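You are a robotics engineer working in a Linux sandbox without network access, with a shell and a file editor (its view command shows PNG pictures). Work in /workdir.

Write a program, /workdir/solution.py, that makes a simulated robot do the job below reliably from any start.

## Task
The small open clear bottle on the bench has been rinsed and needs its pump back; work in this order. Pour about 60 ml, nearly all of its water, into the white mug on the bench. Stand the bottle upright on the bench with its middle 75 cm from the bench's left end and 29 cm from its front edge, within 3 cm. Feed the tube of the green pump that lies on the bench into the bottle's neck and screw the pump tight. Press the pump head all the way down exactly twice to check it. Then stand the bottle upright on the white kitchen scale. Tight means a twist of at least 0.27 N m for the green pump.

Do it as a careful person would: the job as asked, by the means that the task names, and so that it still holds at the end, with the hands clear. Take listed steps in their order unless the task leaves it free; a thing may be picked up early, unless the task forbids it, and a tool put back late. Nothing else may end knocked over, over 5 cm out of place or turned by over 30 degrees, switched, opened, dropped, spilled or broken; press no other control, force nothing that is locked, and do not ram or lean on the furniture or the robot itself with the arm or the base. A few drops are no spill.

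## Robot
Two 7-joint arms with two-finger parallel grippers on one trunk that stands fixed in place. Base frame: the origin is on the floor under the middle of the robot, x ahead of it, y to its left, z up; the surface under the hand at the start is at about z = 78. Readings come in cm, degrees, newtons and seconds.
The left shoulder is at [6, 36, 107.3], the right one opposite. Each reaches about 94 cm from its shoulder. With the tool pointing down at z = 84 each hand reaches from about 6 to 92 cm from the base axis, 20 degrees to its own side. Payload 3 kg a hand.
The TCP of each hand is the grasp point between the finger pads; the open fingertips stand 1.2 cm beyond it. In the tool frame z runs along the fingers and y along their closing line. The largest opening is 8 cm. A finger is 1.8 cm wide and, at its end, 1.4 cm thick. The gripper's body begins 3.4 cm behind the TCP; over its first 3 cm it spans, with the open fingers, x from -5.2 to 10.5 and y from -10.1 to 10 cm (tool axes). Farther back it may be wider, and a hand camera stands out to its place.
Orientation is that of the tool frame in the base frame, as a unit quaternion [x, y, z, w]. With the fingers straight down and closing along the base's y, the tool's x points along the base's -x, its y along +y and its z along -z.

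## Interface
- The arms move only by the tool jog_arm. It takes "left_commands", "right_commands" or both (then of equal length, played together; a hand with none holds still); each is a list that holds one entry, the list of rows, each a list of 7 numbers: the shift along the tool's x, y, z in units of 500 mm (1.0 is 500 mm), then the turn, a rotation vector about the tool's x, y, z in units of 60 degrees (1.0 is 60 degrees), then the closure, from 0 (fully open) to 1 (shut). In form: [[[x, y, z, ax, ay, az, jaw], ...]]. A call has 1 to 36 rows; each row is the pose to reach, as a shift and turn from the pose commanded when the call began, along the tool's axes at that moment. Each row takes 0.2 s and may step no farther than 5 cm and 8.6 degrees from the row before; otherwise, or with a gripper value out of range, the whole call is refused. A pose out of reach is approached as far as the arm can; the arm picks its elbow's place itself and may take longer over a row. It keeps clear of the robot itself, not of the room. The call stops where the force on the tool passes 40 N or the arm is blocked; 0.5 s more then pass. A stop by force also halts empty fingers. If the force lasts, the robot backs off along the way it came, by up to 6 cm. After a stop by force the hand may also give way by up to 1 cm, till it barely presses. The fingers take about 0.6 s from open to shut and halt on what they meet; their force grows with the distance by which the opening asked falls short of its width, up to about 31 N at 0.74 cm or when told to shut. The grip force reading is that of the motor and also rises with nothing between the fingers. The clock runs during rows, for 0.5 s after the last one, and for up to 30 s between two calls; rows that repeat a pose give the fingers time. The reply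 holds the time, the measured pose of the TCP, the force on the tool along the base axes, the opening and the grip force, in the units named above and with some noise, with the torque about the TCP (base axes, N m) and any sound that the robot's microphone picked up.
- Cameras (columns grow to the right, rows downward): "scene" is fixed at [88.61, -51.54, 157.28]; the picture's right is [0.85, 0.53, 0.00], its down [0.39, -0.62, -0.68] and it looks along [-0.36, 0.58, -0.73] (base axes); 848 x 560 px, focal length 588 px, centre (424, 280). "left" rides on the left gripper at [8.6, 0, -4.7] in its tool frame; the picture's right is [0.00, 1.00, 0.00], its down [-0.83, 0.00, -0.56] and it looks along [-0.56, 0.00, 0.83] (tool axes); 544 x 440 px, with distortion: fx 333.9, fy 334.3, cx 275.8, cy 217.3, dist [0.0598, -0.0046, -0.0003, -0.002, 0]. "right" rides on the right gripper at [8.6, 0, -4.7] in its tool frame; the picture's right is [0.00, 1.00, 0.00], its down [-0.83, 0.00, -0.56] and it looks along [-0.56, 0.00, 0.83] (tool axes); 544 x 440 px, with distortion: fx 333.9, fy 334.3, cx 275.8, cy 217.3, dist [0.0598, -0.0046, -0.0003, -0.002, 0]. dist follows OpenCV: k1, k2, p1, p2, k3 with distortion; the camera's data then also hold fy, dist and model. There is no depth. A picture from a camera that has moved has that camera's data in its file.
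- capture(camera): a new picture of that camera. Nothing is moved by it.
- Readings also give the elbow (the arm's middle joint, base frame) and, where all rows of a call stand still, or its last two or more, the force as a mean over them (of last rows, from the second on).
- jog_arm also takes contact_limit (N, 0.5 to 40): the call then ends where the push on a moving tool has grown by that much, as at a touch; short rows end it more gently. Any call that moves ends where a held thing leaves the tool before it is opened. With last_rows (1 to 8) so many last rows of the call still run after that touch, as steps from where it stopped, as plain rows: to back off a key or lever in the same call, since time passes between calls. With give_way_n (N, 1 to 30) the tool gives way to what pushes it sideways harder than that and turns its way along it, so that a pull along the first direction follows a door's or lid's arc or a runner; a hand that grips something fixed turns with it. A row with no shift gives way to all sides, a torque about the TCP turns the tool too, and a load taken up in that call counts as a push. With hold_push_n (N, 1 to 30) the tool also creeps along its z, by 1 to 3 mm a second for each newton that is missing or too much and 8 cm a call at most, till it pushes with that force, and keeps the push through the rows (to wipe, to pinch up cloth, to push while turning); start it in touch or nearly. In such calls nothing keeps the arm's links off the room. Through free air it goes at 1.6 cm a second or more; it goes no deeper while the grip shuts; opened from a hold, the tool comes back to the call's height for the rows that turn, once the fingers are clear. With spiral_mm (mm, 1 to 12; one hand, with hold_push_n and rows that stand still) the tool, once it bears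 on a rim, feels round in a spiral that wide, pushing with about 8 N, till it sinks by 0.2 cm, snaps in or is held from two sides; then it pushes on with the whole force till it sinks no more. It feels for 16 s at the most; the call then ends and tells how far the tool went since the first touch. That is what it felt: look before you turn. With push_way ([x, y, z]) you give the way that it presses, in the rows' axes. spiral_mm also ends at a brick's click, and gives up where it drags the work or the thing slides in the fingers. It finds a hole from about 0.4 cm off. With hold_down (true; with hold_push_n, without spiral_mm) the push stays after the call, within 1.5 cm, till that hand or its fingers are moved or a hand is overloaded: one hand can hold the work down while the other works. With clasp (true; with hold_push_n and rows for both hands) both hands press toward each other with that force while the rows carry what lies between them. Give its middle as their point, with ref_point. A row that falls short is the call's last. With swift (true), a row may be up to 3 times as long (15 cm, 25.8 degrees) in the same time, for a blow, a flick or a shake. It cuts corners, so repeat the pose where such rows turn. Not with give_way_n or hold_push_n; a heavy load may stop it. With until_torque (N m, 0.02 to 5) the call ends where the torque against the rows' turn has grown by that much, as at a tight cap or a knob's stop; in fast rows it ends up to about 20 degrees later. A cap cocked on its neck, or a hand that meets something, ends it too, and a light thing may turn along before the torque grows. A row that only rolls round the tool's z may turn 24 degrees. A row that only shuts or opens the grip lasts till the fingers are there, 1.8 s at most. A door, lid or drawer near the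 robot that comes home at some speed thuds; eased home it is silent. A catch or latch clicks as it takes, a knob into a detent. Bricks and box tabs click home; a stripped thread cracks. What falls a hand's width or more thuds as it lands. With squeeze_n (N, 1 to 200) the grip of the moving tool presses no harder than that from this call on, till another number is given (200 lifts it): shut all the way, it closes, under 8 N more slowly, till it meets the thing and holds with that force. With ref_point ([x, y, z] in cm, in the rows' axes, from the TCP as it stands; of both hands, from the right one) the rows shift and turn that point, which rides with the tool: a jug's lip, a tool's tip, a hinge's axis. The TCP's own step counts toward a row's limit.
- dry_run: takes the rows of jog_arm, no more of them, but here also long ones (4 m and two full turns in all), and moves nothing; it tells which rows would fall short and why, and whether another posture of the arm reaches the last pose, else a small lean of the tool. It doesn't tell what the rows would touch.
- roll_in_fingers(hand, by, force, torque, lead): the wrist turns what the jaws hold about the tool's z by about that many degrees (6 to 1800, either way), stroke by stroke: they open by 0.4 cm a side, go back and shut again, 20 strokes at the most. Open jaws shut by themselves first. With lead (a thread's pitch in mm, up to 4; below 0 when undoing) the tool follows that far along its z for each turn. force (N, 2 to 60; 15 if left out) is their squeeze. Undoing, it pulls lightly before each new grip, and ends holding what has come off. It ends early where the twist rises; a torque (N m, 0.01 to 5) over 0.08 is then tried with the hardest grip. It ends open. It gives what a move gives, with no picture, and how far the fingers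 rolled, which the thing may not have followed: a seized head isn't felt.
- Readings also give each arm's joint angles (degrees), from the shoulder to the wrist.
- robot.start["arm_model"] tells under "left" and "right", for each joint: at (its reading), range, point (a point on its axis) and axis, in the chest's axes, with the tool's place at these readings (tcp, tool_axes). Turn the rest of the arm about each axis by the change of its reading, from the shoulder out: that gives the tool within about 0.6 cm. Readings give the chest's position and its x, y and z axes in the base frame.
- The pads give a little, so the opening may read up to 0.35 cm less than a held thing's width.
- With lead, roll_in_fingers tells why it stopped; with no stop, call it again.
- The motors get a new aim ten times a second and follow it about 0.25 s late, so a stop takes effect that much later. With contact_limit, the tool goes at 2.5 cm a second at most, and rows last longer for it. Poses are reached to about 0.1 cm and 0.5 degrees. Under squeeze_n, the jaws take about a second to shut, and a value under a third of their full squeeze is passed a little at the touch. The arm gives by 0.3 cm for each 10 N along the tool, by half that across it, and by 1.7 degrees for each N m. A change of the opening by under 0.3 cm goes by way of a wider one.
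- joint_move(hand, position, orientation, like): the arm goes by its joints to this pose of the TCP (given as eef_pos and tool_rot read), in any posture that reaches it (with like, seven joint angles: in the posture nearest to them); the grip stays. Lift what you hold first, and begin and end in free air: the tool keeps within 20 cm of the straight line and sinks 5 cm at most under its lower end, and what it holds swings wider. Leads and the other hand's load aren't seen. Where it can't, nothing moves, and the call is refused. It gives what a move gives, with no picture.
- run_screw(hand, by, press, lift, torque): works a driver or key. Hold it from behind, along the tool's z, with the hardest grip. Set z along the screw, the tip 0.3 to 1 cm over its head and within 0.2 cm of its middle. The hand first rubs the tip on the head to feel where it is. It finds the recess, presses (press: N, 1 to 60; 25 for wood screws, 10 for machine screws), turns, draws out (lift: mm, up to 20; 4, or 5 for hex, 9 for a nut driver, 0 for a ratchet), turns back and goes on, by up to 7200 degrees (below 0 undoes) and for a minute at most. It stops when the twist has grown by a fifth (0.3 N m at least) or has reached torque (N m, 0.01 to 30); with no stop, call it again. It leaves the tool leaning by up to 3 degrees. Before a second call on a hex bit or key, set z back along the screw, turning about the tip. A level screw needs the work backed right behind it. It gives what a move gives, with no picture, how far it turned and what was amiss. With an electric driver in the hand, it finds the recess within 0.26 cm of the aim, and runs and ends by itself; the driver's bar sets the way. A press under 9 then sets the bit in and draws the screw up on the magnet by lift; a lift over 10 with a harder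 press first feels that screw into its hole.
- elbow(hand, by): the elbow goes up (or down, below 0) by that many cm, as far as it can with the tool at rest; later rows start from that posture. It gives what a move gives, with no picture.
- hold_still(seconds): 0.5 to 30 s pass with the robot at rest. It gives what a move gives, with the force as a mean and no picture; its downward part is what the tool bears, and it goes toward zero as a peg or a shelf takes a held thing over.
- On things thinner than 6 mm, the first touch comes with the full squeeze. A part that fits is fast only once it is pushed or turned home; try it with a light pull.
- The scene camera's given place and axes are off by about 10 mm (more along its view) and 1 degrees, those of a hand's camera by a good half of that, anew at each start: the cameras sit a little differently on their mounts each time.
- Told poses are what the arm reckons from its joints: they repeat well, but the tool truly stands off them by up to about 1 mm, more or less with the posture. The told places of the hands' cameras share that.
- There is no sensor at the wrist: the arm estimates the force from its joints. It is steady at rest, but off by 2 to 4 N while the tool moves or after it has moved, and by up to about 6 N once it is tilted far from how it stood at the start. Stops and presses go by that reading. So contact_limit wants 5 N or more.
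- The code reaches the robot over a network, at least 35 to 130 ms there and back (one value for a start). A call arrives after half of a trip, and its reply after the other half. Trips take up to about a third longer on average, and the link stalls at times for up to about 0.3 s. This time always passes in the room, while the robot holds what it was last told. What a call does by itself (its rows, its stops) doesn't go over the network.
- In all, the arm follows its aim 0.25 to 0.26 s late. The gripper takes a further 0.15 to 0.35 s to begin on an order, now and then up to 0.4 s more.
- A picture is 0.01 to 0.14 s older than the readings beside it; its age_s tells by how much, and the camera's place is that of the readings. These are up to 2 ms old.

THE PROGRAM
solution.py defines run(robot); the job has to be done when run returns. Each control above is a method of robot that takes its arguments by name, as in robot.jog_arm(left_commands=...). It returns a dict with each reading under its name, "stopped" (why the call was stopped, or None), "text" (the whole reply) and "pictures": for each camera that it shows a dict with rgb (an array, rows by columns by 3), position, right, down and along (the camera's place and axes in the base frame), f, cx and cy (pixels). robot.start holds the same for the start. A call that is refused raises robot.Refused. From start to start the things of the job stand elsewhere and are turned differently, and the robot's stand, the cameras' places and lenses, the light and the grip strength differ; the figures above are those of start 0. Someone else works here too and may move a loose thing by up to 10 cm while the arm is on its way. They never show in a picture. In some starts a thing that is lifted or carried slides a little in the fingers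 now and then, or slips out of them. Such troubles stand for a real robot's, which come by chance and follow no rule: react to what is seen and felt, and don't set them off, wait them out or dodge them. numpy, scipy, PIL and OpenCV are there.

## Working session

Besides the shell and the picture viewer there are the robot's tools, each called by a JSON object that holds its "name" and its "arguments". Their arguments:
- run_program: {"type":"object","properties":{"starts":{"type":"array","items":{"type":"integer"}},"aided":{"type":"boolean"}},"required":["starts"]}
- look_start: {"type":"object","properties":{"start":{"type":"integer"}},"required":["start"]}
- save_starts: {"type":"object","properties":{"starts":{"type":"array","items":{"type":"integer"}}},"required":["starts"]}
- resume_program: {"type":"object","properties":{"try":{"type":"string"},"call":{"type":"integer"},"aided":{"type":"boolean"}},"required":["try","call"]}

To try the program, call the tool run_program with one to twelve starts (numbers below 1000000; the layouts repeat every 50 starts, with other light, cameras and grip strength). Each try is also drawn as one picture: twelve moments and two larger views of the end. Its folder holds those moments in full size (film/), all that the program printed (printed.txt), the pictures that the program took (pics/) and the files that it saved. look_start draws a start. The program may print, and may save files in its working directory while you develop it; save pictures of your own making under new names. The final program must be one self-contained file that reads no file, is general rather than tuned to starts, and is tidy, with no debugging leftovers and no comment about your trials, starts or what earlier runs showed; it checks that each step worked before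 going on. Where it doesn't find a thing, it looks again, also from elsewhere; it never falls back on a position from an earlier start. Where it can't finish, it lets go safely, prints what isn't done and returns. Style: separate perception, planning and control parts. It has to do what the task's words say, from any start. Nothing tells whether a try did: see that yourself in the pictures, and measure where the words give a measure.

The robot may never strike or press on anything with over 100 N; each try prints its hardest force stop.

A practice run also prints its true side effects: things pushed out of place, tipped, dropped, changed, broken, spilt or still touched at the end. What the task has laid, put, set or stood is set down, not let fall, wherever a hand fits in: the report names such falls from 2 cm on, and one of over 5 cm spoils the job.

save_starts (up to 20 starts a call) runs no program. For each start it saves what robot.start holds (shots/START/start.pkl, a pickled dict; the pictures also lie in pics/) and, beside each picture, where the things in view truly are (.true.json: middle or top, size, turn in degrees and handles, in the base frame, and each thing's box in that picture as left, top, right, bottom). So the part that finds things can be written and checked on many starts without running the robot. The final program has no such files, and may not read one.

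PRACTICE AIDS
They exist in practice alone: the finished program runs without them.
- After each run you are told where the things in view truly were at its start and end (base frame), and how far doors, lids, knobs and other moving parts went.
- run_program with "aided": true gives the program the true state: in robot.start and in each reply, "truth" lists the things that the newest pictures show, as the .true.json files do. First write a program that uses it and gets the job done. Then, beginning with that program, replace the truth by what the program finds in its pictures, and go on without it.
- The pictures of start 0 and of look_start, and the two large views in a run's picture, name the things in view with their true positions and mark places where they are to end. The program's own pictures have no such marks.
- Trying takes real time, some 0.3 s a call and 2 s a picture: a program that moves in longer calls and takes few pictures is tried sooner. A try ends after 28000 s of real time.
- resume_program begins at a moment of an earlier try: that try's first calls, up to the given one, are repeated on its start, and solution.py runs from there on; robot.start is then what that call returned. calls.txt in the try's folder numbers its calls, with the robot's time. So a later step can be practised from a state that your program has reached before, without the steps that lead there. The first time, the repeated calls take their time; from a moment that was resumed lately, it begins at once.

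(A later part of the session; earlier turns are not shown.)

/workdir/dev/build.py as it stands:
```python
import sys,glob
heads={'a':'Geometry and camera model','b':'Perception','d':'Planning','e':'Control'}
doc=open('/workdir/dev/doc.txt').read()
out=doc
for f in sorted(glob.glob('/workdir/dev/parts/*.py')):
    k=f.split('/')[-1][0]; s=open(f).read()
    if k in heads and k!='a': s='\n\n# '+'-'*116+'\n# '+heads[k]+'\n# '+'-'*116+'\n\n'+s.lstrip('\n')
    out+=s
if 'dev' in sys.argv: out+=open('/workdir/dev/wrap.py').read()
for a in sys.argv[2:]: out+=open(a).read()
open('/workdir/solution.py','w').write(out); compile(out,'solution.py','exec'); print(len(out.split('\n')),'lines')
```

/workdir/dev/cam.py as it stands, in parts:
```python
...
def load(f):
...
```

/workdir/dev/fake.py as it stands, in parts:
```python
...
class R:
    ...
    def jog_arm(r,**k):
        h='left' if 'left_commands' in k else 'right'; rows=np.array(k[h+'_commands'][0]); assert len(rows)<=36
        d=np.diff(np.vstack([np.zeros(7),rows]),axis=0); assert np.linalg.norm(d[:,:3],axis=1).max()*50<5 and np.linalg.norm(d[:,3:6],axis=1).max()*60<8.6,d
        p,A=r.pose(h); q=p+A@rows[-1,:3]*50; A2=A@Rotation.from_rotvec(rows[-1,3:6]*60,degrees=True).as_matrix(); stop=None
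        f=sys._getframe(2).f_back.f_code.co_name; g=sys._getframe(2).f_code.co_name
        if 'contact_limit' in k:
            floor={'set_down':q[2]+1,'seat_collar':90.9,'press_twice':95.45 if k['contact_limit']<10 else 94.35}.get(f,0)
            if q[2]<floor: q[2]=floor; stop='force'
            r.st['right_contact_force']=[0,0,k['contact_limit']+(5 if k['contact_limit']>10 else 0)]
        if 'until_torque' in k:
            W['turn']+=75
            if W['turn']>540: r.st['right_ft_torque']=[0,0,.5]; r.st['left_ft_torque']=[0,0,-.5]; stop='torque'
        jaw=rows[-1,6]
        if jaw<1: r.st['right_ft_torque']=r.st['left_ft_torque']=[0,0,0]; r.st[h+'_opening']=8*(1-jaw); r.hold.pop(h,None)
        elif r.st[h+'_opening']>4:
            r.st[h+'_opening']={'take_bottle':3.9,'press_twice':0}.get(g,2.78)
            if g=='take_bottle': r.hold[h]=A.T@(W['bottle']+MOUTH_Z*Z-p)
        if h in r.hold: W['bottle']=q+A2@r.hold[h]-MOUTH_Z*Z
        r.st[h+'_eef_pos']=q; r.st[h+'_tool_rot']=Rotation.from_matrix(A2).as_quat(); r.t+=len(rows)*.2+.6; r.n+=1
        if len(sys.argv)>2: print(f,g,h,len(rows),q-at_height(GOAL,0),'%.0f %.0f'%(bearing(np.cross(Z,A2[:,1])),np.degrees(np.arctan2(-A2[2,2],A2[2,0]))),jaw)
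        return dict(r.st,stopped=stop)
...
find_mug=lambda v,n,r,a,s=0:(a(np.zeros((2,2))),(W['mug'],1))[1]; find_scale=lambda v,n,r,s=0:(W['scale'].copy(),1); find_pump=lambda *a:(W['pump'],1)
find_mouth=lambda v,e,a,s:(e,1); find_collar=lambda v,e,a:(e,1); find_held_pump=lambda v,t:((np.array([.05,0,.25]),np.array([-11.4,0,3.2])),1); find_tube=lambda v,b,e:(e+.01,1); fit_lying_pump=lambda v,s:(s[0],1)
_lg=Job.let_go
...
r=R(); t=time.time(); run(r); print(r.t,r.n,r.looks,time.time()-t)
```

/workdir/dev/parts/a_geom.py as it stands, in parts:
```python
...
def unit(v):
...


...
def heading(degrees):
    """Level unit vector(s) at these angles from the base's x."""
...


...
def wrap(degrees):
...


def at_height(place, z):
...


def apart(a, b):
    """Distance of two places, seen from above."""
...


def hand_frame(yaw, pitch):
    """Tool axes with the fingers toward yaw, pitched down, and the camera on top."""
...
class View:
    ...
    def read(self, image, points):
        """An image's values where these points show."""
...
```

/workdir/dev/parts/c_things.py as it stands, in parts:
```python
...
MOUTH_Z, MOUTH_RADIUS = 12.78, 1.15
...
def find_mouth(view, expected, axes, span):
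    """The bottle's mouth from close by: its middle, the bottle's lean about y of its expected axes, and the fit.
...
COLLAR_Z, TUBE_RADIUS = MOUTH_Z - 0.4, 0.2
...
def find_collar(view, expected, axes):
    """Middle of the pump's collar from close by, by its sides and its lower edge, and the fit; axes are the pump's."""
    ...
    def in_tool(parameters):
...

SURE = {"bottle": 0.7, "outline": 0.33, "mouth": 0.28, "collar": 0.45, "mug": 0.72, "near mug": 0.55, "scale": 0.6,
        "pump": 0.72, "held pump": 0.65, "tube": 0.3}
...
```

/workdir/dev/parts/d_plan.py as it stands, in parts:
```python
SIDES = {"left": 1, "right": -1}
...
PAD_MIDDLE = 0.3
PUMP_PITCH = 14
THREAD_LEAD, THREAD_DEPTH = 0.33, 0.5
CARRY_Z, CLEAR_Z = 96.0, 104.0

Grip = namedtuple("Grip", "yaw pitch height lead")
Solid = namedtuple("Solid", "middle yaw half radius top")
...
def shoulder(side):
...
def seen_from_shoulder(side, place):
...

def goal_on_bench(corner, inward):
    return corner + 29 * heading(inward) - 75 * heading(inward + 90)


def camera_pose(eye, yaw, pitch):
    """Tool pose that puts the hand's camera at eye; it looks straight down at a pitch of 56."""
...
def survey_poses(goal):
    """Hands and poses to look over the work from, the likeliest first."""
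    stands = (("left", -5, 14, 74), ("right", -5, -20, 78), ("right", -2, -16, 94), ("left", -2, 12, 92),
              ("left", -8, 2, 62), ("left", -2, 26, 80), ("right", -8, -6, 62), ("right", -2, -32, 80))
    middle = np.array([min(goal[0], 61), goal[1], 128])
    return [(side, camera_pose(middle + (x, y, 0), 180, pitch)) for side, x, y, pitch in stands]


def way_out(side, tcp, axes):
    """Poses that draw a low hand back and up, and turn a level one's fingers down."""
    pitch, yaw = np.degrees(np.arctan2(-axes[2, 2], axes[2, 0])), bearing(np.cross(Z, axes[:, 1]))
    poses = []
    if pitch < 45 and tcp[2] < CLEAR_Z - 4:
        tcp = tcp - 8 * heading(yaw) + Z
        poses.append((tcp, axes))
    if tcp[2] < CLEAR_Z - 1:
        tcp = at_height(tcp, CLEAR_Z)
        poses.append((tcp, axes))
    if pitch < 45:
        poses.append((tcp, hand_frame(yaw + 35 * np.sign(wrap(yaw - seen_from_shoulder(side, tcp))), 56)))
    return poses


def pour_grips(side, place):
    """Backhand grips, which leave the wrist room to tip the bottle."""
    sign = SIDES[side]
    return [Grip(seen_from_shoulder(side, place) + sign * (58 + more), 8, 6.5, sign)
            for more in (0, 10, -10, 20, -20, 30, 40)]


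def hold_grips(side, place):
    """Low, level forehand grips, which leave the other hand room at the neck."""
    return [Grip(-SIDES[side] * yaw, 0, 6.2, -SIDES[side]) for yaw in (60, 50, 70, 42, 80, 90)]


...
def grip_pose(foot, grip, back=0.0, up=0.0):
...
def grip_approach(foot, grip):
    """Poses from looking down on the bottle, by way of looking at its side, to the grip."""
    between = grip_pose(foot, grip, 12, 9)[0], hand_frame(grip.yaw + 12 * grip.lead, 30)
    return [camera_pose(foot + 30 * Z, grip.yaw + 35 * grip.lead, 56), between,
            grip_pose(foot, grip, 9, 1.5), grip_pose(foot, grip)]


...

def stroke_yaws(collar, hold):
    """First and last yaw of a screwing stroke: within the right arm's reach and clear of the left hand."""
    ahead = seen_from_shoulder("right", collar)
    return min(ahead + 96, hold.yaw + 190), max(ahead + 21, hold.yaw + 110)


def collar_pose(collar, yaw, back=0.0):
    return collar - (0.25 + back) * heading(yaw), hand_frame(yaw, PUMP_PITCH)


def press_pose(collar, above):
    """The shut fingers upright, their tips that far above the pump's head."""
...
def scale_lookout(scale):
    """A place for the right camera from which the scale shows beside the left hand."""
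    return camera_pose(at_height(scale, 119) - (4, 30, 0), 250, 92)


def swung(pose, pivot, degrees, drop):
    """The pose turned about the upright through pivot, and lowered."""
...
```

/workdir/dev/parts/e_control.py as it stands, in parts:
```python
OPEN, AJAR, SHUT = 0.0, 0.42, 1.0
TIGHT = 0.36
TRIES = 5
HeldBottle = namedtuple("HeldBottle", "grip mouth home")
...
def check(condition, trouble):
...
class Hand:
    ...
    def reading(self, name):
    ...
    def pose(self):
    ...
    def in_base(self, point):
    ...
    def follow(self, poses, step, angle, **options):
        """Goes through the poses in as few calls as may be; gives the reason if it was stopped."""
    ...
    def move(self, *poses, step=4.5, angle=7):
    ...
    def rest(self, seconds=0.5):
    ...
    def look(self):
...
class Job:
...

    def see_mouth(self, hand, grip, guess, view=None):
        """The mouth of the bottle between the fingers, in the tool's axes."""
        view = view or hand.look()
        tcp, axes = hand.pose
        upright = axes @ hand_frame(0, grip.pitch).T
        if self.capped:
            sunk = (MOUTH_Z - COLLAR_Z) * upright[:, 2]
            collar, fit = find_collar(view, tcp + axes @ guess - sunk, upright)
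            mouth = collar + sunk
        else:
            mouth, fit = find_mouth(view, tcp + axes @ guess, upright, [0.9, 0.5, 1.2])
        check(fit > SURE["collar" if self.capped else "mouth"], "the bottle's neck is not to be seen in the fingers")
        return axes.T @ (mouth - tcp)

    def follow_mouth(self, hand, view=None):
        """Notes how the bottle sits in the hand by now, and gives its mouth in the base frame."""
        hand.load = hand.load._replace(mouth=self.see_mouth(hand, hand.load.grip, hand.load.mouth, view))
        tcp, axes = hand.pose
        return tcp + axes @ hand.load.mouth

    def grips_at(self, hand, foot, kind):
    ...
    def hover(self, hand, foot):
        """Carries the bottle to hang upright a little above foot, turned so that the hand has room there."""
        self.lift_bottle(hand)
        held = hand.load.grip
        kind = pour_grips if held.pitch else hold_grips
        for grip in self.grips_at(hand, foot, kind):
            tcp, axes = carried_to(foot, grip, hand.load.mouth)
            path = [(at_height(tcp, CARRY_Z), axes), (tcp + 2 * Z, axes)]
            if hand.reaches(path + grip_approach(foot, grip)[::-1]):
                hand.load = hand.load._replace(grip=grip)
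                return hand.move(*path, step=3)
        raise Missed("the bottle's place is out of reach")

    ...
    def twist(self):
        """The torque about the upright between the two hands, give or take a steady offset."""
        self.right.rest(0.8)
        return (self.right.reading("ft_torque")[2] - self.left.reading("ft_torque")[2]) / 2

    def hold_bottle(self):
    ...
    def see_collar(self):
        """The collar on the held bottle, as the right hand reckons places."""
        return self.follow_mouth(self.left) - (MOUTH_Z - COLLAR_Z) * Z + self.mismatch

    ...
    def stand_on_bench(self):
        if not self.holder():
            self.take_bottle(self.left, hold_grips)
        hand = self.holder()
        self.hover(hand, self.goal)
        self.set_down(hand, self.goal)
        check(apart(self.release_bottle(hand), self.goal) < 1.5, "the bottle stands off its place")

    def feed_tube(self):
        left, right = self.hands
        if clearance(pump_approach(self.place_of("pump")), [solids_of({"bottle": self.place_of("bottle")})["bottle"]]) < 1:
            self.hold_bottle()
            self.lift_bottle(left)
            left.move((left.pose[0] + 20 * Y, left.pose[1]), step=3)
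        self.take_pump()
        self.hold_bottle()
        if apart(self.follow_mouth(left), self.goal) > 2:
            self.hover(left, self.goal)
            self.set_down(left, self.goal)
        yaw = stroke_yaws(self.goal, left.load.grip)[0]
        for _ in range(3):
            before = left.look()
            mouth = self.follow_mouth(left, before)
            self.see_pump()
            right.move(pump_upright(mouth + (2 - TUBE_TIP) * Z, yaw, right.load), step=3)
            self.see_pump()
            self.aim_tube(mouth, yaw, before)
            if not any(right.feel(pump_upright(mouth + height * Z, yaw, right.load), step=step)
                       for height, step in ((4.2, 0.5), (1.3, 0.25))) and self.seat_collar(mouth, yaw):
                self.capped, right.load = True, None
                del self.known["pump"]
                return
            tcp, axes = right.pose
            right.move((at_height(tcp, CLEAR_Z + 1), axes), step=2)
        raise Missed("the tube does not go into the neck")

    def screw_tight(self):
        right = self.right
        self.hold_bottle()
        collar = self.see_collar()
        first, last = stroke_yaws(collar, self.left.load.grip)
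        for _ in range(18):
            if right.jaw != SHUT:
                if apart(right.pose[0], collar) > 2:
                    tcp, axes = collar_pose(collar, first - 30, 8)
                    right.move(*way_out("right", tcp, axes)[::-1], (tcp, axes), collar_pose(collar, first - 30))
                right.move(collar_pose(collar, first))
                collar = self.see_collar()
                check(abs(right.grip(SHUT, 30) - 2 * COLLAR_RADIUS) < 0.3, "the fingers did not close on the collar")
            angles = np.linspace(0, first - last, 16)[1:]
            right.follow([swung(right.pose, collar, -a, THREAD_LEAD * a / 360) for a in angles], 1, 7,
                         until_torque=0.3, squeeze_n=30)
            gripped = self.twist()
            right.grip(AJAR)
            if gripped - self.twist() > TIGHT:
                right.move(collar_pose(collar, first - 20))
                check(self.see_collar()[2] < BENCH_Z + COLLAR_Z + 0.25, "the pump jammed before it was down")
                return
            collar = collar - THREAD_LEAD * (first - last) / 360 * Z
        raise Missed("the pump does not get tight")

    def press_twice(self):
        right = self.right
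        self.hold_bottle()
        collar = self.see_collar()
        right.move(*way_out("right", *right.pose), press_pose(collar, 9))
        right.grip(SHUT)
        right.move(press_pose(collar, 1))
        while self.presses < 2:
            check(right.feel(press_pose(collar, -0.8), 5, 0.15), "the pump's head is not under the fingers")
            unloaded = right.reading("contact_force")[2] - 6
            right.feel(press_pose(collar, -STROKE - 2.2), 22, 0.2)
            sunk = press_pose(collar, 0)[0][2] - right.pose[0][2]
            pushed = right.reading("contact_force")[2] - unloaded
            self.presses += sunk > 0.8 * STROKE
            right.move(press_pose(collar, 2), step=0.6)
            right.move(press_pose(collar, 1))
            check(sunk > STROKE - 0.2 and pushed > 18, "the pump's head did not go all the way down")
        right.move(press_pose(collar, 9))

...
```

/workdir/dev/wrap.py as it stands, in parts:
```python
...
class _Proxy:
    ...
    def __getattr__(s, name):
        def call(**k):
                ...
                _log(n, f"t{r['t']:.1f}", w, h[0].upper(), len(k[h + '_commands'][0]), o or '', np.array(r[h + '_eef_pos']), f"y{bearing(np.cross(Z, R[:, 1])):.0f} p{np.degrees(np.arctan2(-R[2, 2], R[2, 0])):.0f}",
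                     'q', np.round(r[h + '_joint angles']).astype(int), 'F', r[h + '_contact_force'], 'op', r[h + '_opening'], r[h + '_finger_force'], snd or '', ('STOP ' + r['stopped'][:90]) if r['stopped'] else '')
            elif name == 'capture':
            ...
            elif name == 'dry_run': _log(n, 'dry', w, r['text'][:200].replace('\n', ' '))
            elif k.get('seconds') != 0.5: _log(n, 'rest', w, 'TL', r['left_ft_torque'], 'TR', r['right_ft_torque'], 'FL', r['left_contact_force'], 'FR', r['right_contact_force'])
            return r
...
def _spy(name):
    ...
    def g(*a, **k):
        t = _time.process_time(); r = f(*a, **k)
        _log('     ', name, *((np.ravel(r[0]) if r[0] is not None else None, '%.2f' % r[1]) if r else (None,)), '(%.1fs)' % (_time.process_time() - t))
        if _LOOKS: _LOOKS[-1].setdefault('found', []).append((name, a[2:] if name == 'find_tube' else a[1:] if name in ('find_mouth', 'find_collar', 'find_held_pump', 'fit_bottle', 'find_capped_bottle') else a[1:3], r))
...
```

```bash
cd /workdir && python - <<'EOF'
import re
def sub(path, old, new, count=1):
    s=open(path).read(); assert s.count(old)>=1, (path, old); 
    if count==1: assert s.count(old)==1, ('multi', old)
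    open(path,'w').write(s.replace(old,new))
P='dev/parts/d_plan.py'; C='dev/parts/e_control.py'; T='dev/parts/c_things.py'
sub(T,'"mouth": 0.28','"mouth": 0.22')
sub(P,'CARRY_Z, CLEAR_Z = 96.0, 104.0\n','CARRY_Z, CLEAR_Z = 96.0, 104.0\nWRIST, EASY_REACH = 21.0, 76.5\n')
sub(P,'Grip = namedtuple("Grip", "yaw pitch height lead")','Grip = namedtuple("Grip", "side yaw pitch height lead")')
sub(P,'''def goal_on_bench(''','''def overreach(side, pose):
    """The level shift by which the wrist at this pose is beyond the arm's easy reach."""
    arm = pose[0] - WRIST * pose[1][:, 2] - shoulder(side)
    level = at_height(arm, 0)
    return unit(level) * max(np.linalg.norm(level) - np.sqrt(EASY_REACH ** 2 - arm[2] ** 2), 0)


def drawn_in(side, pose):
    return pose[0] - overreach(side, pose), pose[1]


def goal_on_bench(''')
sub(P,'''    middle = np.array([min(goal[0], 61), goal[1], 128])
    return [(side, camera_pose(middle + (x, y, 0), 180, pitch)) for side, x, y, pitch in stands]''',
'''    middle = np.array([min(goal[0], 61), goal[1], 128])
    return [(side, drawn_in(side, camera_pose(middle + (x, y, 0), 180, pitch))) for side, x, y, pitch in stands]''')
sub(P,'''56)))
    return poses''','''56)))
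    return [drawn_in(side, pose) for pose in poses]''')
sub(P,'return [Grip(seen_from_shoulder(side, place) + sign * (58 + more), 8, 6.5, sign)','return [Grip(side, seen_from_shoulder(side, place) + sign * (58 + more), 8, 6.5, sign)')
sub(P,'return [Grip(-SIDES[side] * yaw, 0, 6.2, -SIDES[side])','return [Grip(side, -SIDES[side] * yaw, 0, 6.2, -SIDES[side])')
sub(P,'''    between = grip_pose(foot, grip, 12, 9)[0], hand_frame(grip.yaw + 12 * grip.lead, 30)
    return [camera_pose(foot + 30 * Z, grip.yaw + 35 * grip.lead, 56), between,
            grip_pose(foot, grip, 9, 1.5), grip_pose(foot, grip)]''',
'''    above = camera_pose(foot + 30 * Z, grip.yaw + 35 * grip.lead, 56)
    between = grip_pose(foot, grip, 12, 9)[0], hand_frame(grip.yaw + 12 * grip.lead, 30)
    return [drawn_in(grip.side, above), drawn_in(grip.side, between), grip_pose(foot, grip, 9, 1.5),
            grip_pose(foot, grip)]''')
sub(P,'''    ahead = seen_from_shoulder("right", collar)
    return min(ahead + 96, hold.yaw + 190), max(ahead + 21, hold.yaw + 110)


def collar_pose(collar, yaw, back=0.0):
    return collar - (0.25 + back) * heading(yaw), hand_frame(yaw, PUMP_PITCH)
''','''    ahead = seen_from_shoulder("right", collar)
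    first, last = min(ahead + 96, hold.yaw + 190), max(ahead + 21, hold.yaw + 110)
    while first > last + 30 and overreach("right", collar_pose(collar, first)).any():
        first -= 2
    return first, last
''')
sub(P,'''def stroke_yaws(''','''def collar_pose(collar, yaw, back=0.0):
    return collar - (0.25 + back) * heading(yaw), hand_frame(yaw, PUMP_PITCH)


def stroke_yaws(''')
sub(P,'return camera_pose(at_height(scale, 119) - (4, 30, 0), 250, 92)','return drawn_in("right", camera_pose(at_height(scale, 119) - (4, 30, 0), 250, 92))')

sub(C,'TIGHT = 0.36','TIGHT = 0.35')
sub(C,'''    def see_mouth(self, hand, grip, guess, view=None):
        """The mouth of the bottle between the fingers, in the tool's axes."""
        view = view or hand.look()
        tcp, axes = hand.pose
        upright = axes @ hand_frame(0, grip.pitch).T
        if self.capped:
            sunk = (MOUTH_Z - COLLAR_Z) * upright[:, 2]
            collar, fit = find_collar(view, tcp + axes @ guess - sunk, upright)
            mouth = collar + sunk
        else:
            mouth, fit = find_mouth(view, tcp + axes @ guess, upright, [0.9, 0.5, 1.2])
        check(fit > SURE["collar" if self.capped else "mouth"], "the bottle's neck is not to be seen in the fingers")
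        return axes.T @ (mouth - tcp)

    def follow_mouth(self, hand, view=None):
        """Notes how the bottle sits in the hand by now, and gives its mouth in the base frame."""
        hand.load = hand.load._replace(mouth=self.see_mouth(hand, hand.load.grip, hand.load.mouth, view))
        tcp, axes = hand.pose
        return tcp + axes @ hand.load.mouth
''','''    def see_mouth(self, hand, grip, expected, view, span):
        """The mouth of the bottle between the fingers, and how far the bottle leans away from the hand."""
        upright = hand.pose[1] @ hand_frame(0, grip.pitch).T
        if self.capped:
            sunk = (MOUTH_Z - COLLAR_Z) * upright[:, 2]
            collar, fit = find_collar(view, expected - sunk, upright)
            mouth = collar + sunk
            ahead, _, up = (mouth - hand.pose[0]) @ upright
            lean = np.clip(np.degrees(np.arctan2(ahead - PAD_MIDDLE, up)), -span[3], span[3])
        else:
            (mouth, lean), fit = find_mouth(view, expected, upright, span)
        check(fit > SURE["collar" if self.capped else "mouth"], "the bottle's neck is not to be seen in the fingers")
        return mouth, lean

    def follow_mouth(self, hand, view=None, standing=False):
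        """Notes how the bottle sits in the hand by now, and gives its mouth in the base frame."""
        grip, mouth, home = hand.load
        mouth, lean = self.see_mouth(hand, grip, hand.in_base(mouth), view or hand.look(),
                                     (0.9, 0.3, 0.8, 0) if standing else (1.2, 0.16, 1.2, 12))
        if abs(lean) > 3.5:
            grip = grip._replace(pitch=np.clip(grip.pitch - lean, 0, 25))
        hand.load = HeldBottle(grip, hand.in_tool(mouth), home)
        return mouth
''')
sub(C,'''        tcp, axes = hand.pose
        mouth = self.see_mouth(hand, grip, axes.T @ (foot + MOUTH_Z * Z - tcp))
        foot = self.known["bottle"] = at_height(tcp + axes @ mouth, foot[2])
        if apart(grip_pose(foot, grip)[0], tcp) > 0.15:
            hand.move(grip_pose(foot, grip))
        check(3.2 < hand.grip(SHUT) < 5.2, "the fingers did not close on the bottle")
        tcp, axes = hand.pose
        hand.load = HeldBottle(grip, axes.T @ (foot + MOUTH_Z * Z - tcp) * (1, 0, 1), foot)
        self.follow_mouth(hand)
''','''        mouth, _ = self.see_mouth(hand, grip, foot + MOUTH_Z * Z, hand.look(), (0.9, 0.9, 0.4, 0))
        foot = self.known["bottle"] = at_height(mouth, foot[2])
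        if apart(grip_pose(foot, grip)[0], hand.pose[0]) > 0.15:
            hand.move(grip_pose(foot, grip))
        check(3.2 < hand.grip(SHUT) < 5.2, "the fingers did not close on the bottle")
        hand.load = HeldBottle(grip, hand.in_tool(foot + MOUTH_Z * Z) * (1, 0, 1), foot)
        self.follow_mouth(hand, standing=True)
''')
sub(C,'''        kind = pour_grips if held.pitch else hold_grips
        for grip in self.grips_at(hand, foot, kind):
            tcp, axes''','''        kind = pour_grips if held.lead == SIDES[hand.side] else hold_grips
        for grip in self.grips_at(hand, foot, kind):
            grip = grip._replace(pitch=held.pitch)
            tcp, axes''')
sub(C,'''        self.right.rest(0.8)
        return (self.right.reading("ft_torque")[2] - self.left.reading("ft_torque")[2]) / 2
''','''        torques = []
        for _ in range(3):
            self.right.rest()
            torques.append((self.right.reading("ft_torque")[2] - self.left.reading("ft_torque")[2]) / 2)
        return np.mean(torques)

    def stroke(self, collar, degrees):
        """Turns the gripped collar on by so much, bit by bit; ends early and tells so if the left hand feels it."""
        left, right = self.hands
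        start, slack = right.pose, left.reading("ft_torque")[2]
        for angles in np.split(np.linspace(0, degrees, 16)[1:], 3):
            right.move(*(swung(start, collar, -angle, THREAD_LEAD * angle / 360) for angle in angles))
            if slack - left.reading("ft_torque")[2] > 0.22:
                return True
        return False
''')
sub(C,'return self.follow_mouth(self.left) - (MOUTH_Z','return self.follow_mouth(self.left, standing=True) - (MOUTH_Z')
sub(C,'if apart(self.follow_mouth(left), self.goal) > 2:','if apart(left.in_base(left.load.mouth), self.goal) > 2.5:')
sub(C,'mouth = self.follow_mouth(left, before)','mouth = self.follow_mouth(left, before, standing=True)')
sub(C,'yaw = stroke_yaws(self.goal, left.load.grip)[0]','yaw = stroke_yaws(left.in_base(left.load.mouth), left.load.grip)[0]')
sub(C,'self.goal) < 1.5, "the bottle stands off','self.goal) < 2, "the bottle stands off')
sub(C,'''            angles = np.linspace(0, first - last, 16)[1:]
            right.follow([swung(right.pose, collar, -a, THREAD_LEAD * a / 360) for a in angles], 1, 7,
                         until_torque=0.3, squeeze_n=30)
            gripped = self.twist()
            right.grip(AJAR)
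            if gripped - self.twist() > TIGHT:
''','''            resisted = self.stroke(collar, first - last)
            gripped = self.twist() if resisted else 0
            right.grip(AJAR)
            if resisted and gripped - self.twist() > TIGHT:
''')
sub(C,'''        right.move(*way_out("right", *right.pose), press_pose(collar, 9))''','''        above = drawn_in("right", press_pose(collar, 7))
        right.move(*way_out("right", *right.pose), above)''')
sub(C,'''        right.move(press_pose(collar, 9))''','''        right.move(above)''')
W='dev/wrap.py'
sub(W,'np.ravel(r[0])','np.hstack(r[0])')
sub(W,"elif k.get('seconds') != 0.5:","elif k.get('seconds') != 0.5 or 'twist' in w:")
sub(W,"r[h + '_finger_force'], snd","r[h + '_finger_force'], ('Tz', r['left_ft_torque'][2], r['right_ft_torque'][2]) if 'screw' in w else '', snd")
F='dev/fake.py'
sub(F,'find_mouth=lambda v,e,a,s:(e,1)','find_mouth=lambda v,e,a,s:((e,0.),1)')
sub(F,"if 'until_torque' in k:\n            W['turn']+=75","if f=='stroke':\n            W['turn']+=25")
sub(F,"; stop='torque'","")
EOF
grep -n "seat_collar\|self.capped, right.load" dev/parts/e_control.py; python dev/fake.py 0 && python dev/fake.py 23 && python dev/build.py dev
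```

```text
345:    def seat_collar(self, mouth, yaw):
454:                       for height, step in ((4.2, 0.5), (1.3, 0.25))) and self.seat_collar(mouth, yaw):
455:                self.capped, right.load = True, None
Done.
234.90000000000012 105 43 0.7261333465576172
Done.
231.10000000000014 105 43 0.7029192447662354
1531 lines
```

{"name": "run_program", "arguments": {"starts": [50,51,55,56,60,73,62,68], "aided": true}}

```text
start 50: the program ran to its end; ended at 391 s after 268 calls; force stops 0; side effects: none; picture: runs/012_start50/film.png
truly, at the start (base frame, cm): clear bottle middle [55.2, 7.1, 84.4], turned -89.0 degrees; mug middle [87.0, -10.4, 82.7], turned -81.0 degrees; bench top [83.0, -10.0, 78.0], turned -90.0 degrees; green pump head middle [51.0, -19.5, 79.2], slid to -0.0 (shut 0.0, open 1.1); kitchen scale pan top [74.8, 18.0, 79.8], turned -90.0 degrees; green pump middle [59.5, -20.0, 79.4], turned -90.0 degrees; kitchen scale tare button middle [64.4, 12.5, 79.9], slid to -0.0 (shut 0.0, open 0.2); kitchen scale middle [73.0, 18.0, 78.9], turned -90.0 degrees; small funnel middle [83.0, -29.0, 81.6], turned -90.0 degrees
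truly, at the end (base frame, cm): clear bottle middle [59.7, -4.5, 84.4], turned -101.0 degrees; mug middle [87.0, -10.4, 82.7], turned -81.0 degrees; bench top [83.0, -10.0, 78.0], turned -90.0 degrees; green pump head middle [59.4, -5.0, 93.6], slid to -0.0 (shut 0.0, open 1.1); kitchen scale pan top [74.8, 18.0, 79.8], turned -90.0 degrees
truly, parts that move: green pump head slides from 0 (shut) to 11 (open) mm: -0 at the start, -0 to 5.6 on the way, -0 at the end; kitchen scale tare button slides from 0 (shut) to 2 (open) mm: -0 at the start, -0 to -0 on the way, -0 at the end
Could not press the pump twice: the pump's head did not go all the way down
Could not press the pump twice: the pump's head did not go all the way down
Could not press the pump twice: the pump's head did not go all the way down
Not done: press the pump twice; stand the bottle on the scale
t 391.2 calls 268 looks 47

start 51: the program ran to its end; ended at 471 s after 343 calls; force stops 0; side effects: none; picture: runs/012_start51/film.png
truly, at the start (base frame, cm): clear bottle middle [54.7, 16.9, 84.4], turned -17.0 degrees; mug middle [79.6, 3.0, 82.7], turned -3.0 degrees; bench top [83.0, 0.0, 78.0], turned -90.0 degrees; green pump head middle [51.0, -9.5, 79.2], slid to -0.0 (shut 0.0, open 1.1); kitchen scale pan top [74.8, 28.0, 79.8], turned -90.0 degrees; green pump middle [59.5, -10.0, 79.4], turned -90.0 degrees; small funnel middle [83.0, -19.0, 81.6], turned -90.0 degrees; kitchen scale tare button middle [64.4, 22.5, 79.9], slid to -0.0 (shut 0.0, open 0.2); lid middle [102.0, -24.0, 99.0], turned -85.0 degrees
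truly, at the end (base frame, cm): clear bottle middle [58.3, 4.3, 84.4], turned -26.0 degrees; mug middle [79.6, 3.0, 82.7], turned -3.0 degrees; bench top [83.0, 0.0, 78.0], turned -90.0 degrees; green pump head middle [58.0, 3.8, 93.6], slid to -0.0 (shut 0.0, open 1.1); kitchen scale pan top [74.8, 28.0, 79.8], turned -90.0 degrees
truly, parts that move: green pump head slides from 0 (shut) to 11 (open) mm: -0 at the start, -0 to 5.2 on the way, -0 at the end; kitchen scale tare button slides from 0 (shut) to 2 (open) mm: -0 at the start, -0 to -0 on the way, -0 at the end
Could not press the pump twice: the pump's head did not go all the way down
Could not press the pump twice: the pump's head did not go all the way down
Could not press the pump twice: the pump's head did not go all the way down
Not done: press the pump twice; stand the bottle on the scale
t 471.1 calls 343 looks 75

start 55: the program ran to its end; ended at 619 s after 440 calls; force stops 0; side effects: none; picture: runs/012_start55/film.png
truly, at the start (base frame, cm): clear bottle middle [60.8, 11.3, 84.4], turned 2.0 degrees; mug middle [82.7, 3.3, 82.7], turned -134.0 degrees; bench top [93.0, -5.0, 78.0], turned -90.0 degrees; green pump head middle [61.0, -14.5, 79.2], slid to -0.0 (shut 0.0, open 1.1); kitchen scale pan top [84.8, 23.0, 79.8], turned -90.0 degrees; green pump middle [69.5, -15.0, 79.4], turned -90.0 degrees
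truly, at the end (base frame, cm): clear bottle middle [71.0, -0.9, 84.4], turned -3.0 degrees; mug middle [82.7, 3.3, 82.7], turned -134.0 degrees; bench top [93.0, -5.0, 78.0], turned -90.0 degrees; green pump head middle [70.6, -1.3, 93.6], slid to -0.0 (shut 0.0, open 1.1); kitchen scale pan top [84.8, 23.0, 79.8], turned -90.0 degrees
truly, parts that move: green pump head slides from 0 (shut) to 11 (open) mm: -0 at the start, -0 to 5.3 on the way, -0 at the end; kitchen scale tare button slides from 0 (shut) to 2 (open) mm: -0 at the start, -0 to -0 on the way, -0 at the end
Could not feed the pump's tube into the neck: the tube does not go into the neck
Could not press the pump twice: the pump's head did not go all the way down
Could not press the pump twice: the pump's head did not go all the way down
Could not press the pump twice: the pump's head did not go all the way down
Not done: press the pump twice; stand the bottle on the scale
t 619.3 calls 440 looks 90

start 56: the program ran to its end; ended at 444 s after 292 calls; force stops 0; side effects: bottle tipped; picture: runs/012_start56/film.png
truly, at the start (base frame, cm): clear bottle middle [52.4, 12.4, 84.4], turned -113.0 degrees; mug middle [79.9, -3.2, 82.7], turned 83.0 degrees; bench top [83.0, -5.0, 78.0], turned -90.0 degrees; green pump head middle [51.0, -14.5, 79.2], slid to -0.0 (shut 0.0, open 1.1); kitchen scale pan top [74.8, 23.0, 79.8], turned -90.0 degrees; green pump middle [59.5, -15.0, 79.4], turned -90.0 degrees; kitchen scale tare button middle [64.4, 17.5, 79.9], slid to -0.0 (shut 0.0, open 0.2)
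truly, at the end (base frame, cm): clear bottle middle [64.2, -9.7, 79.9], turned -163.0 degrees; mug middle [79.9, -3.2, 82.7], turned 83.0 degrees; bench top [83.0, -5.0, 78.0], turned -90.0 degrees; green pump head middle [67.3, -18.4, 80.2], slid to -0.0 (shut 0.0, open 1.1); kitchen scale pan top [74.8, 23.0, 79.8], turned -90.0 degrees
truly, parts that move: green pump head slides from 0 (shut) to 11 (open) mm: -0 at the start, -0 to -0 on the way, -0 at the end; kitchen scale tare button slides from 0 (shut) to 2 (open) mm: -0 at the start, -0 to -0 on the way, -0 at the end; kettle lid turns from 0 (shut) to 82 (open) degrees: -0 at the start, -0 to -0 on the way, -0 at the end
Could not press the pump twice: the pump's head is not under the fingers
Could not press the pump twice: the bottle is not to be seen
Could not press the pump twice: the bottle is not to be seen
Not done: press the pump twice; stand the bottle on the scale
t 444.4 calls 292 looks 59

start 60: the program ran to its end; ended at 156 s after 102 calls; force stops 0; side effects: bottle tipped; picture: runs/012_start60/film.png
truly, at the start (base frame, cm): clear bottle middle [66.9, 16.9, 84.4], turned -65.0 degrees; mug middle [82.5, -21.5, 82.7], turned -114.0 degrees; bench top [93.0, 0.0, 78.0], turned -90.0 degrees; green pump head middle [61.0, -9.5, 79.2], slid to -0.0 (shut 0.0, open 1.1); kitchen scale pan top [84.8, 28.0, 79.8], turned -90.0 degrees; green pump middle [69.5, -10.0, 79.4], turned -90.0 degrees; kitchen scale tare button middle [74.4, 22.5, 79.9], slid to -0.0 (shut 0.0, open 0.2); kitchen scale middle [83.0, 28.0, 78.9], turned -90.0 degrees
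truly, at the end (base frame, cm): clear bottle middle [69.6, 10.4, 79.9], turned 13.0 degrees; mug middle [82.5, -21.5, 82.7], turned -114.0 degrees; bench top [93.0, 0.0, 78.0], turned -90.0 degrees; green pump head middle [61.0, -9.5, 79.2], slid to -0.0 (shut 0.0, open 1.1); kitchen scale pan top [84.8, 28.0, 79.8], turned -90.0 degrees
truly, parts that move: green pump head slides from 0 (shut) to 11 (open) mm: -0 at the start, -0 to -0 on the way, -0 at the end; kitchen scale tare button slides from 0 (shut) to 2 (open) mm: -0 at the start, -0 to -0 on the way, -0 at the end; kettle lid turns from 0 (shut) to 82 (open) degrees: -0 at the start, -0 to -0 on the way, -0 at the end; kettle switch turns from 0 (shut) to 14 (open) degrees: 0 at the start, 0 to 0 on the way, 0 at the end
Could not stand the bottle on its place: what the right hand held slipped out of it
Could not stand the bottle on its place: the bottle is not to be seen
Could not stand the bottle on its place: the bottle is not to be seen
Not done: stand the bottle on its place; feed the pump's tube into the neck; screw the pump tight; press the pump twice; stand the bottle on the scale
t 155.8 calls 102 looks 27

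start 73: the program ran to its end; ended at 315 s after 219 calls; force stops 0; side effects: bottle tipped; picture: runs/012_start73/film.png
truly, at the start (base frame, cm): clear bottle middle [63.4, 16.9, 84.4], turned -157.0 degrees; mug middle [92.9, 11.6, 82.7], turned 162.0 degrees; bench top [93.0, 0.0, 78.0], turned -90.0 degrees; green pump head middle [61.0, -9.5, 79.2], slid to -0.0 (shut 0.0, open 1.1); kitchen scale pan top [84.8, 28.0, 79.8], turned -90.0 degrees; green pump middle [69.5, -10.0, 79.4], turned -90.0 degrees; kitchen scale tare button middle [74.4, 22.5, 79.9], slid to -0.0 (shut 0.0, open 0.2); small funnel middle [93.0, -19.0, 81.6], turned -90.0 degrees
truly, at the end (base frame, cm): clear bottle middle [72.7, 7.9, 80.3], turned -139.0 degrees; mug middle [92.9, 11.6, 82.7], turned 162.0 degrees; bench top [93.0, 0.0, 78.0], turned -90.0 degrees; green pump head middle [79.1, 0.7, 80.4], slid to -0.0 (shut 0.0, open 1.1); kitchen scale pan top [84.8, 28.0, 79.8], turned -90.0 degrees
truly, parts that move: green pump head slides from 0 (shut) to 11 (open) mm: -0 at the start, -0 to -0 on the way, -0 at the end; kitchen scale tare button slides from 0 (shut) to 2 (open) mm: -0 at the start, -0 to -0 on the way, -0 at the end
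Could not screw the pump tight: the bottle's neck is not to be seen in the fingers
Could not screw the pump tight: the bottle is not to be seen
Could not screw the pump tight: the bottle is not to be seen
Not done: screw the pump tight; press the pump twice; stand the bottle on the scale
t 314.9 calls 219 looks 51

start 62: the program ran to its end; ended at 28 s after 21 calls; force stops 0; side effects: none; picture: runs/012_start62/film.png
truly, at the start (base frame, cm): clear bottle middle [58.2, 16.2, 84.4], turned 136.0 degrees; mug middle [76.7, -20.7, 82.7], turned -114.0 degrees; bench top [88.0, 0.0, 78.0], turned -90.0 degrees; green pump head middle [56.0, -9.5, 79.2], slid to -0.0 (shut 0.0, open 1.1); kitchen scale pan top [79.8, 28.0, 79.8], turned -90.0 degrees; green pump middle [64.5, -10.0, 79.4], turned -90.0 degrees; kitchen scale tare button middle [69.4, 22.5, 79.9], slid to -0.0 (shut 0.0, open 0.2)
truly, at the end (base frame, cm): clear bottle middle [58.2, 16.2, 84.4], turned 136.0 degrees; mug middle [76.7, -20.7, 82.7], turned -114.0 degrees; bench top [88.0, 0.0, 78.0], turned -90.0 degrees; green pump head middle [56.0, -9.5, 79.2], slid to -0.0 (shut 0.0, open 1.1); kitchen scale pan top [79.8, 28.0, 79.8], turned -90.0 degrees; kitchen scale tare button middle [69.4, 22.5, 79.9], slid to -0.0 (shut 0.0, open 0.2); kitchen scale middle [78.0, 28.0, 78.9], turned -90.0 degrees; green pump middle [64.5, -10.0, 79.4], turned -90.0 degrees
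truly, parts that move: green pump head slides from 0 (shut) to 11 (open) mm: -0 at the start, -0 to -0 on the way, -0 at the end; kitchen scale tare button slides from 0 (shut) to 2 (open) mm: -0 at the start, -0 to -0 on the way, -0 at the end
Could not pour the water into the mug: the right arm fell short
While letting go: the right arm fell short
While letting go: the right arm fell short
Could not pour the water into the mug: the right arm fell short
While letting go: the right arm fell short
While letting go: the right arm fell short
Could not pour the water into the mug: the right arm fell short
While letting go: the right arm fell short
While letting go: the right arm fell short
Not done: pour the water into the mug; stand the bottle on its place; feed the pump's tube into the neck; screw the pump tight; press the pump twice; stand the bottle on the scale
t 27.8 calls 21 looks 3

start 68: the program ran to its end; ended at 640 s after 477 calls; force stops 0; side effects: none; picture: runs/012_start68/film.png
truly, at the start (base frame, cm): clear bottle middle [54.3, 9.6, 84.4], turned -85.0 degrees; mug middle [89.4, -4.0, 82.7], turned -85.0 degrees; bench top [83.0, -5.0, 78.0], turned -90.0 degrees; green pump head middle [51.0, -14.5, 79.2], slid to -0.0 (shut 0.0, open 1.1); kitchen scale pan top [74.8, 23.0, 79.8], turned -90.0 degrees; kitchen scale tare button middle [64.4, 17.5, 79.9], slid to -0.0 (shut 0.0, open 0.2); green pump middle [59.5, -15.0, 79.4], turned -90.0 degrees; kettle lid middle [90.0, -58.6, 99.5], turned to -0.0 degrees (shut 0.0, open 82.0); small funnel middle [83.0, -24.0, 81.6], turned -90.0 degrees; kitchen scale middle [73.0, 23.0, 78.9], turned -90.0 degrees; lid middle [102.0, -29.0, 99.0], turned -85.0 degrees
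truly, at the end (base frame, cm): clear bottle middle [61.6, -0.9, 84.4], turned -90.0 degrees; mug middle [89.4, -4.0, 82.7], turned -85.0 degrees; bench top [83.0, -5.0, 78.0], turned -90.0 degrees; green pump head middle [61.5, -1.4, 93.6], slid to -0.0 (shut 0.0, open 1.1); kitchen scale pan top [74.8, 23.0, 79.8], turned -90.0 degrees
truly, parts that move: green pump head slides from 0 (shut) to 11 (open) mm: -0 at the start, -0 to 5 on the way, -0 at the end; kitchen scale tare button slides from 0 (shut) to 2 (open) mm: -0 at the start, -0 to -0 on the way, -0 at the end; kettle lid turns from 0 (shut) to 82 (open) degrees: -0 at the start, -0 to -0 on the way, -0 at the end
Could not feed the pump's tube into the neck: the tube is not to be seen over the bottle
Could not feed the pump's tube into the neck: the tube does not come over the mouth
Could not press the pump twice: the pump's head did not go all the way down
Could not press the pump twice: the pump's head did not go all the way down
Could not press the pump twice: the pump's head did not go all the way down
Not done: press the pump twice; stand the bottle on the scale
t 640.2 calls 477 looks 113
```

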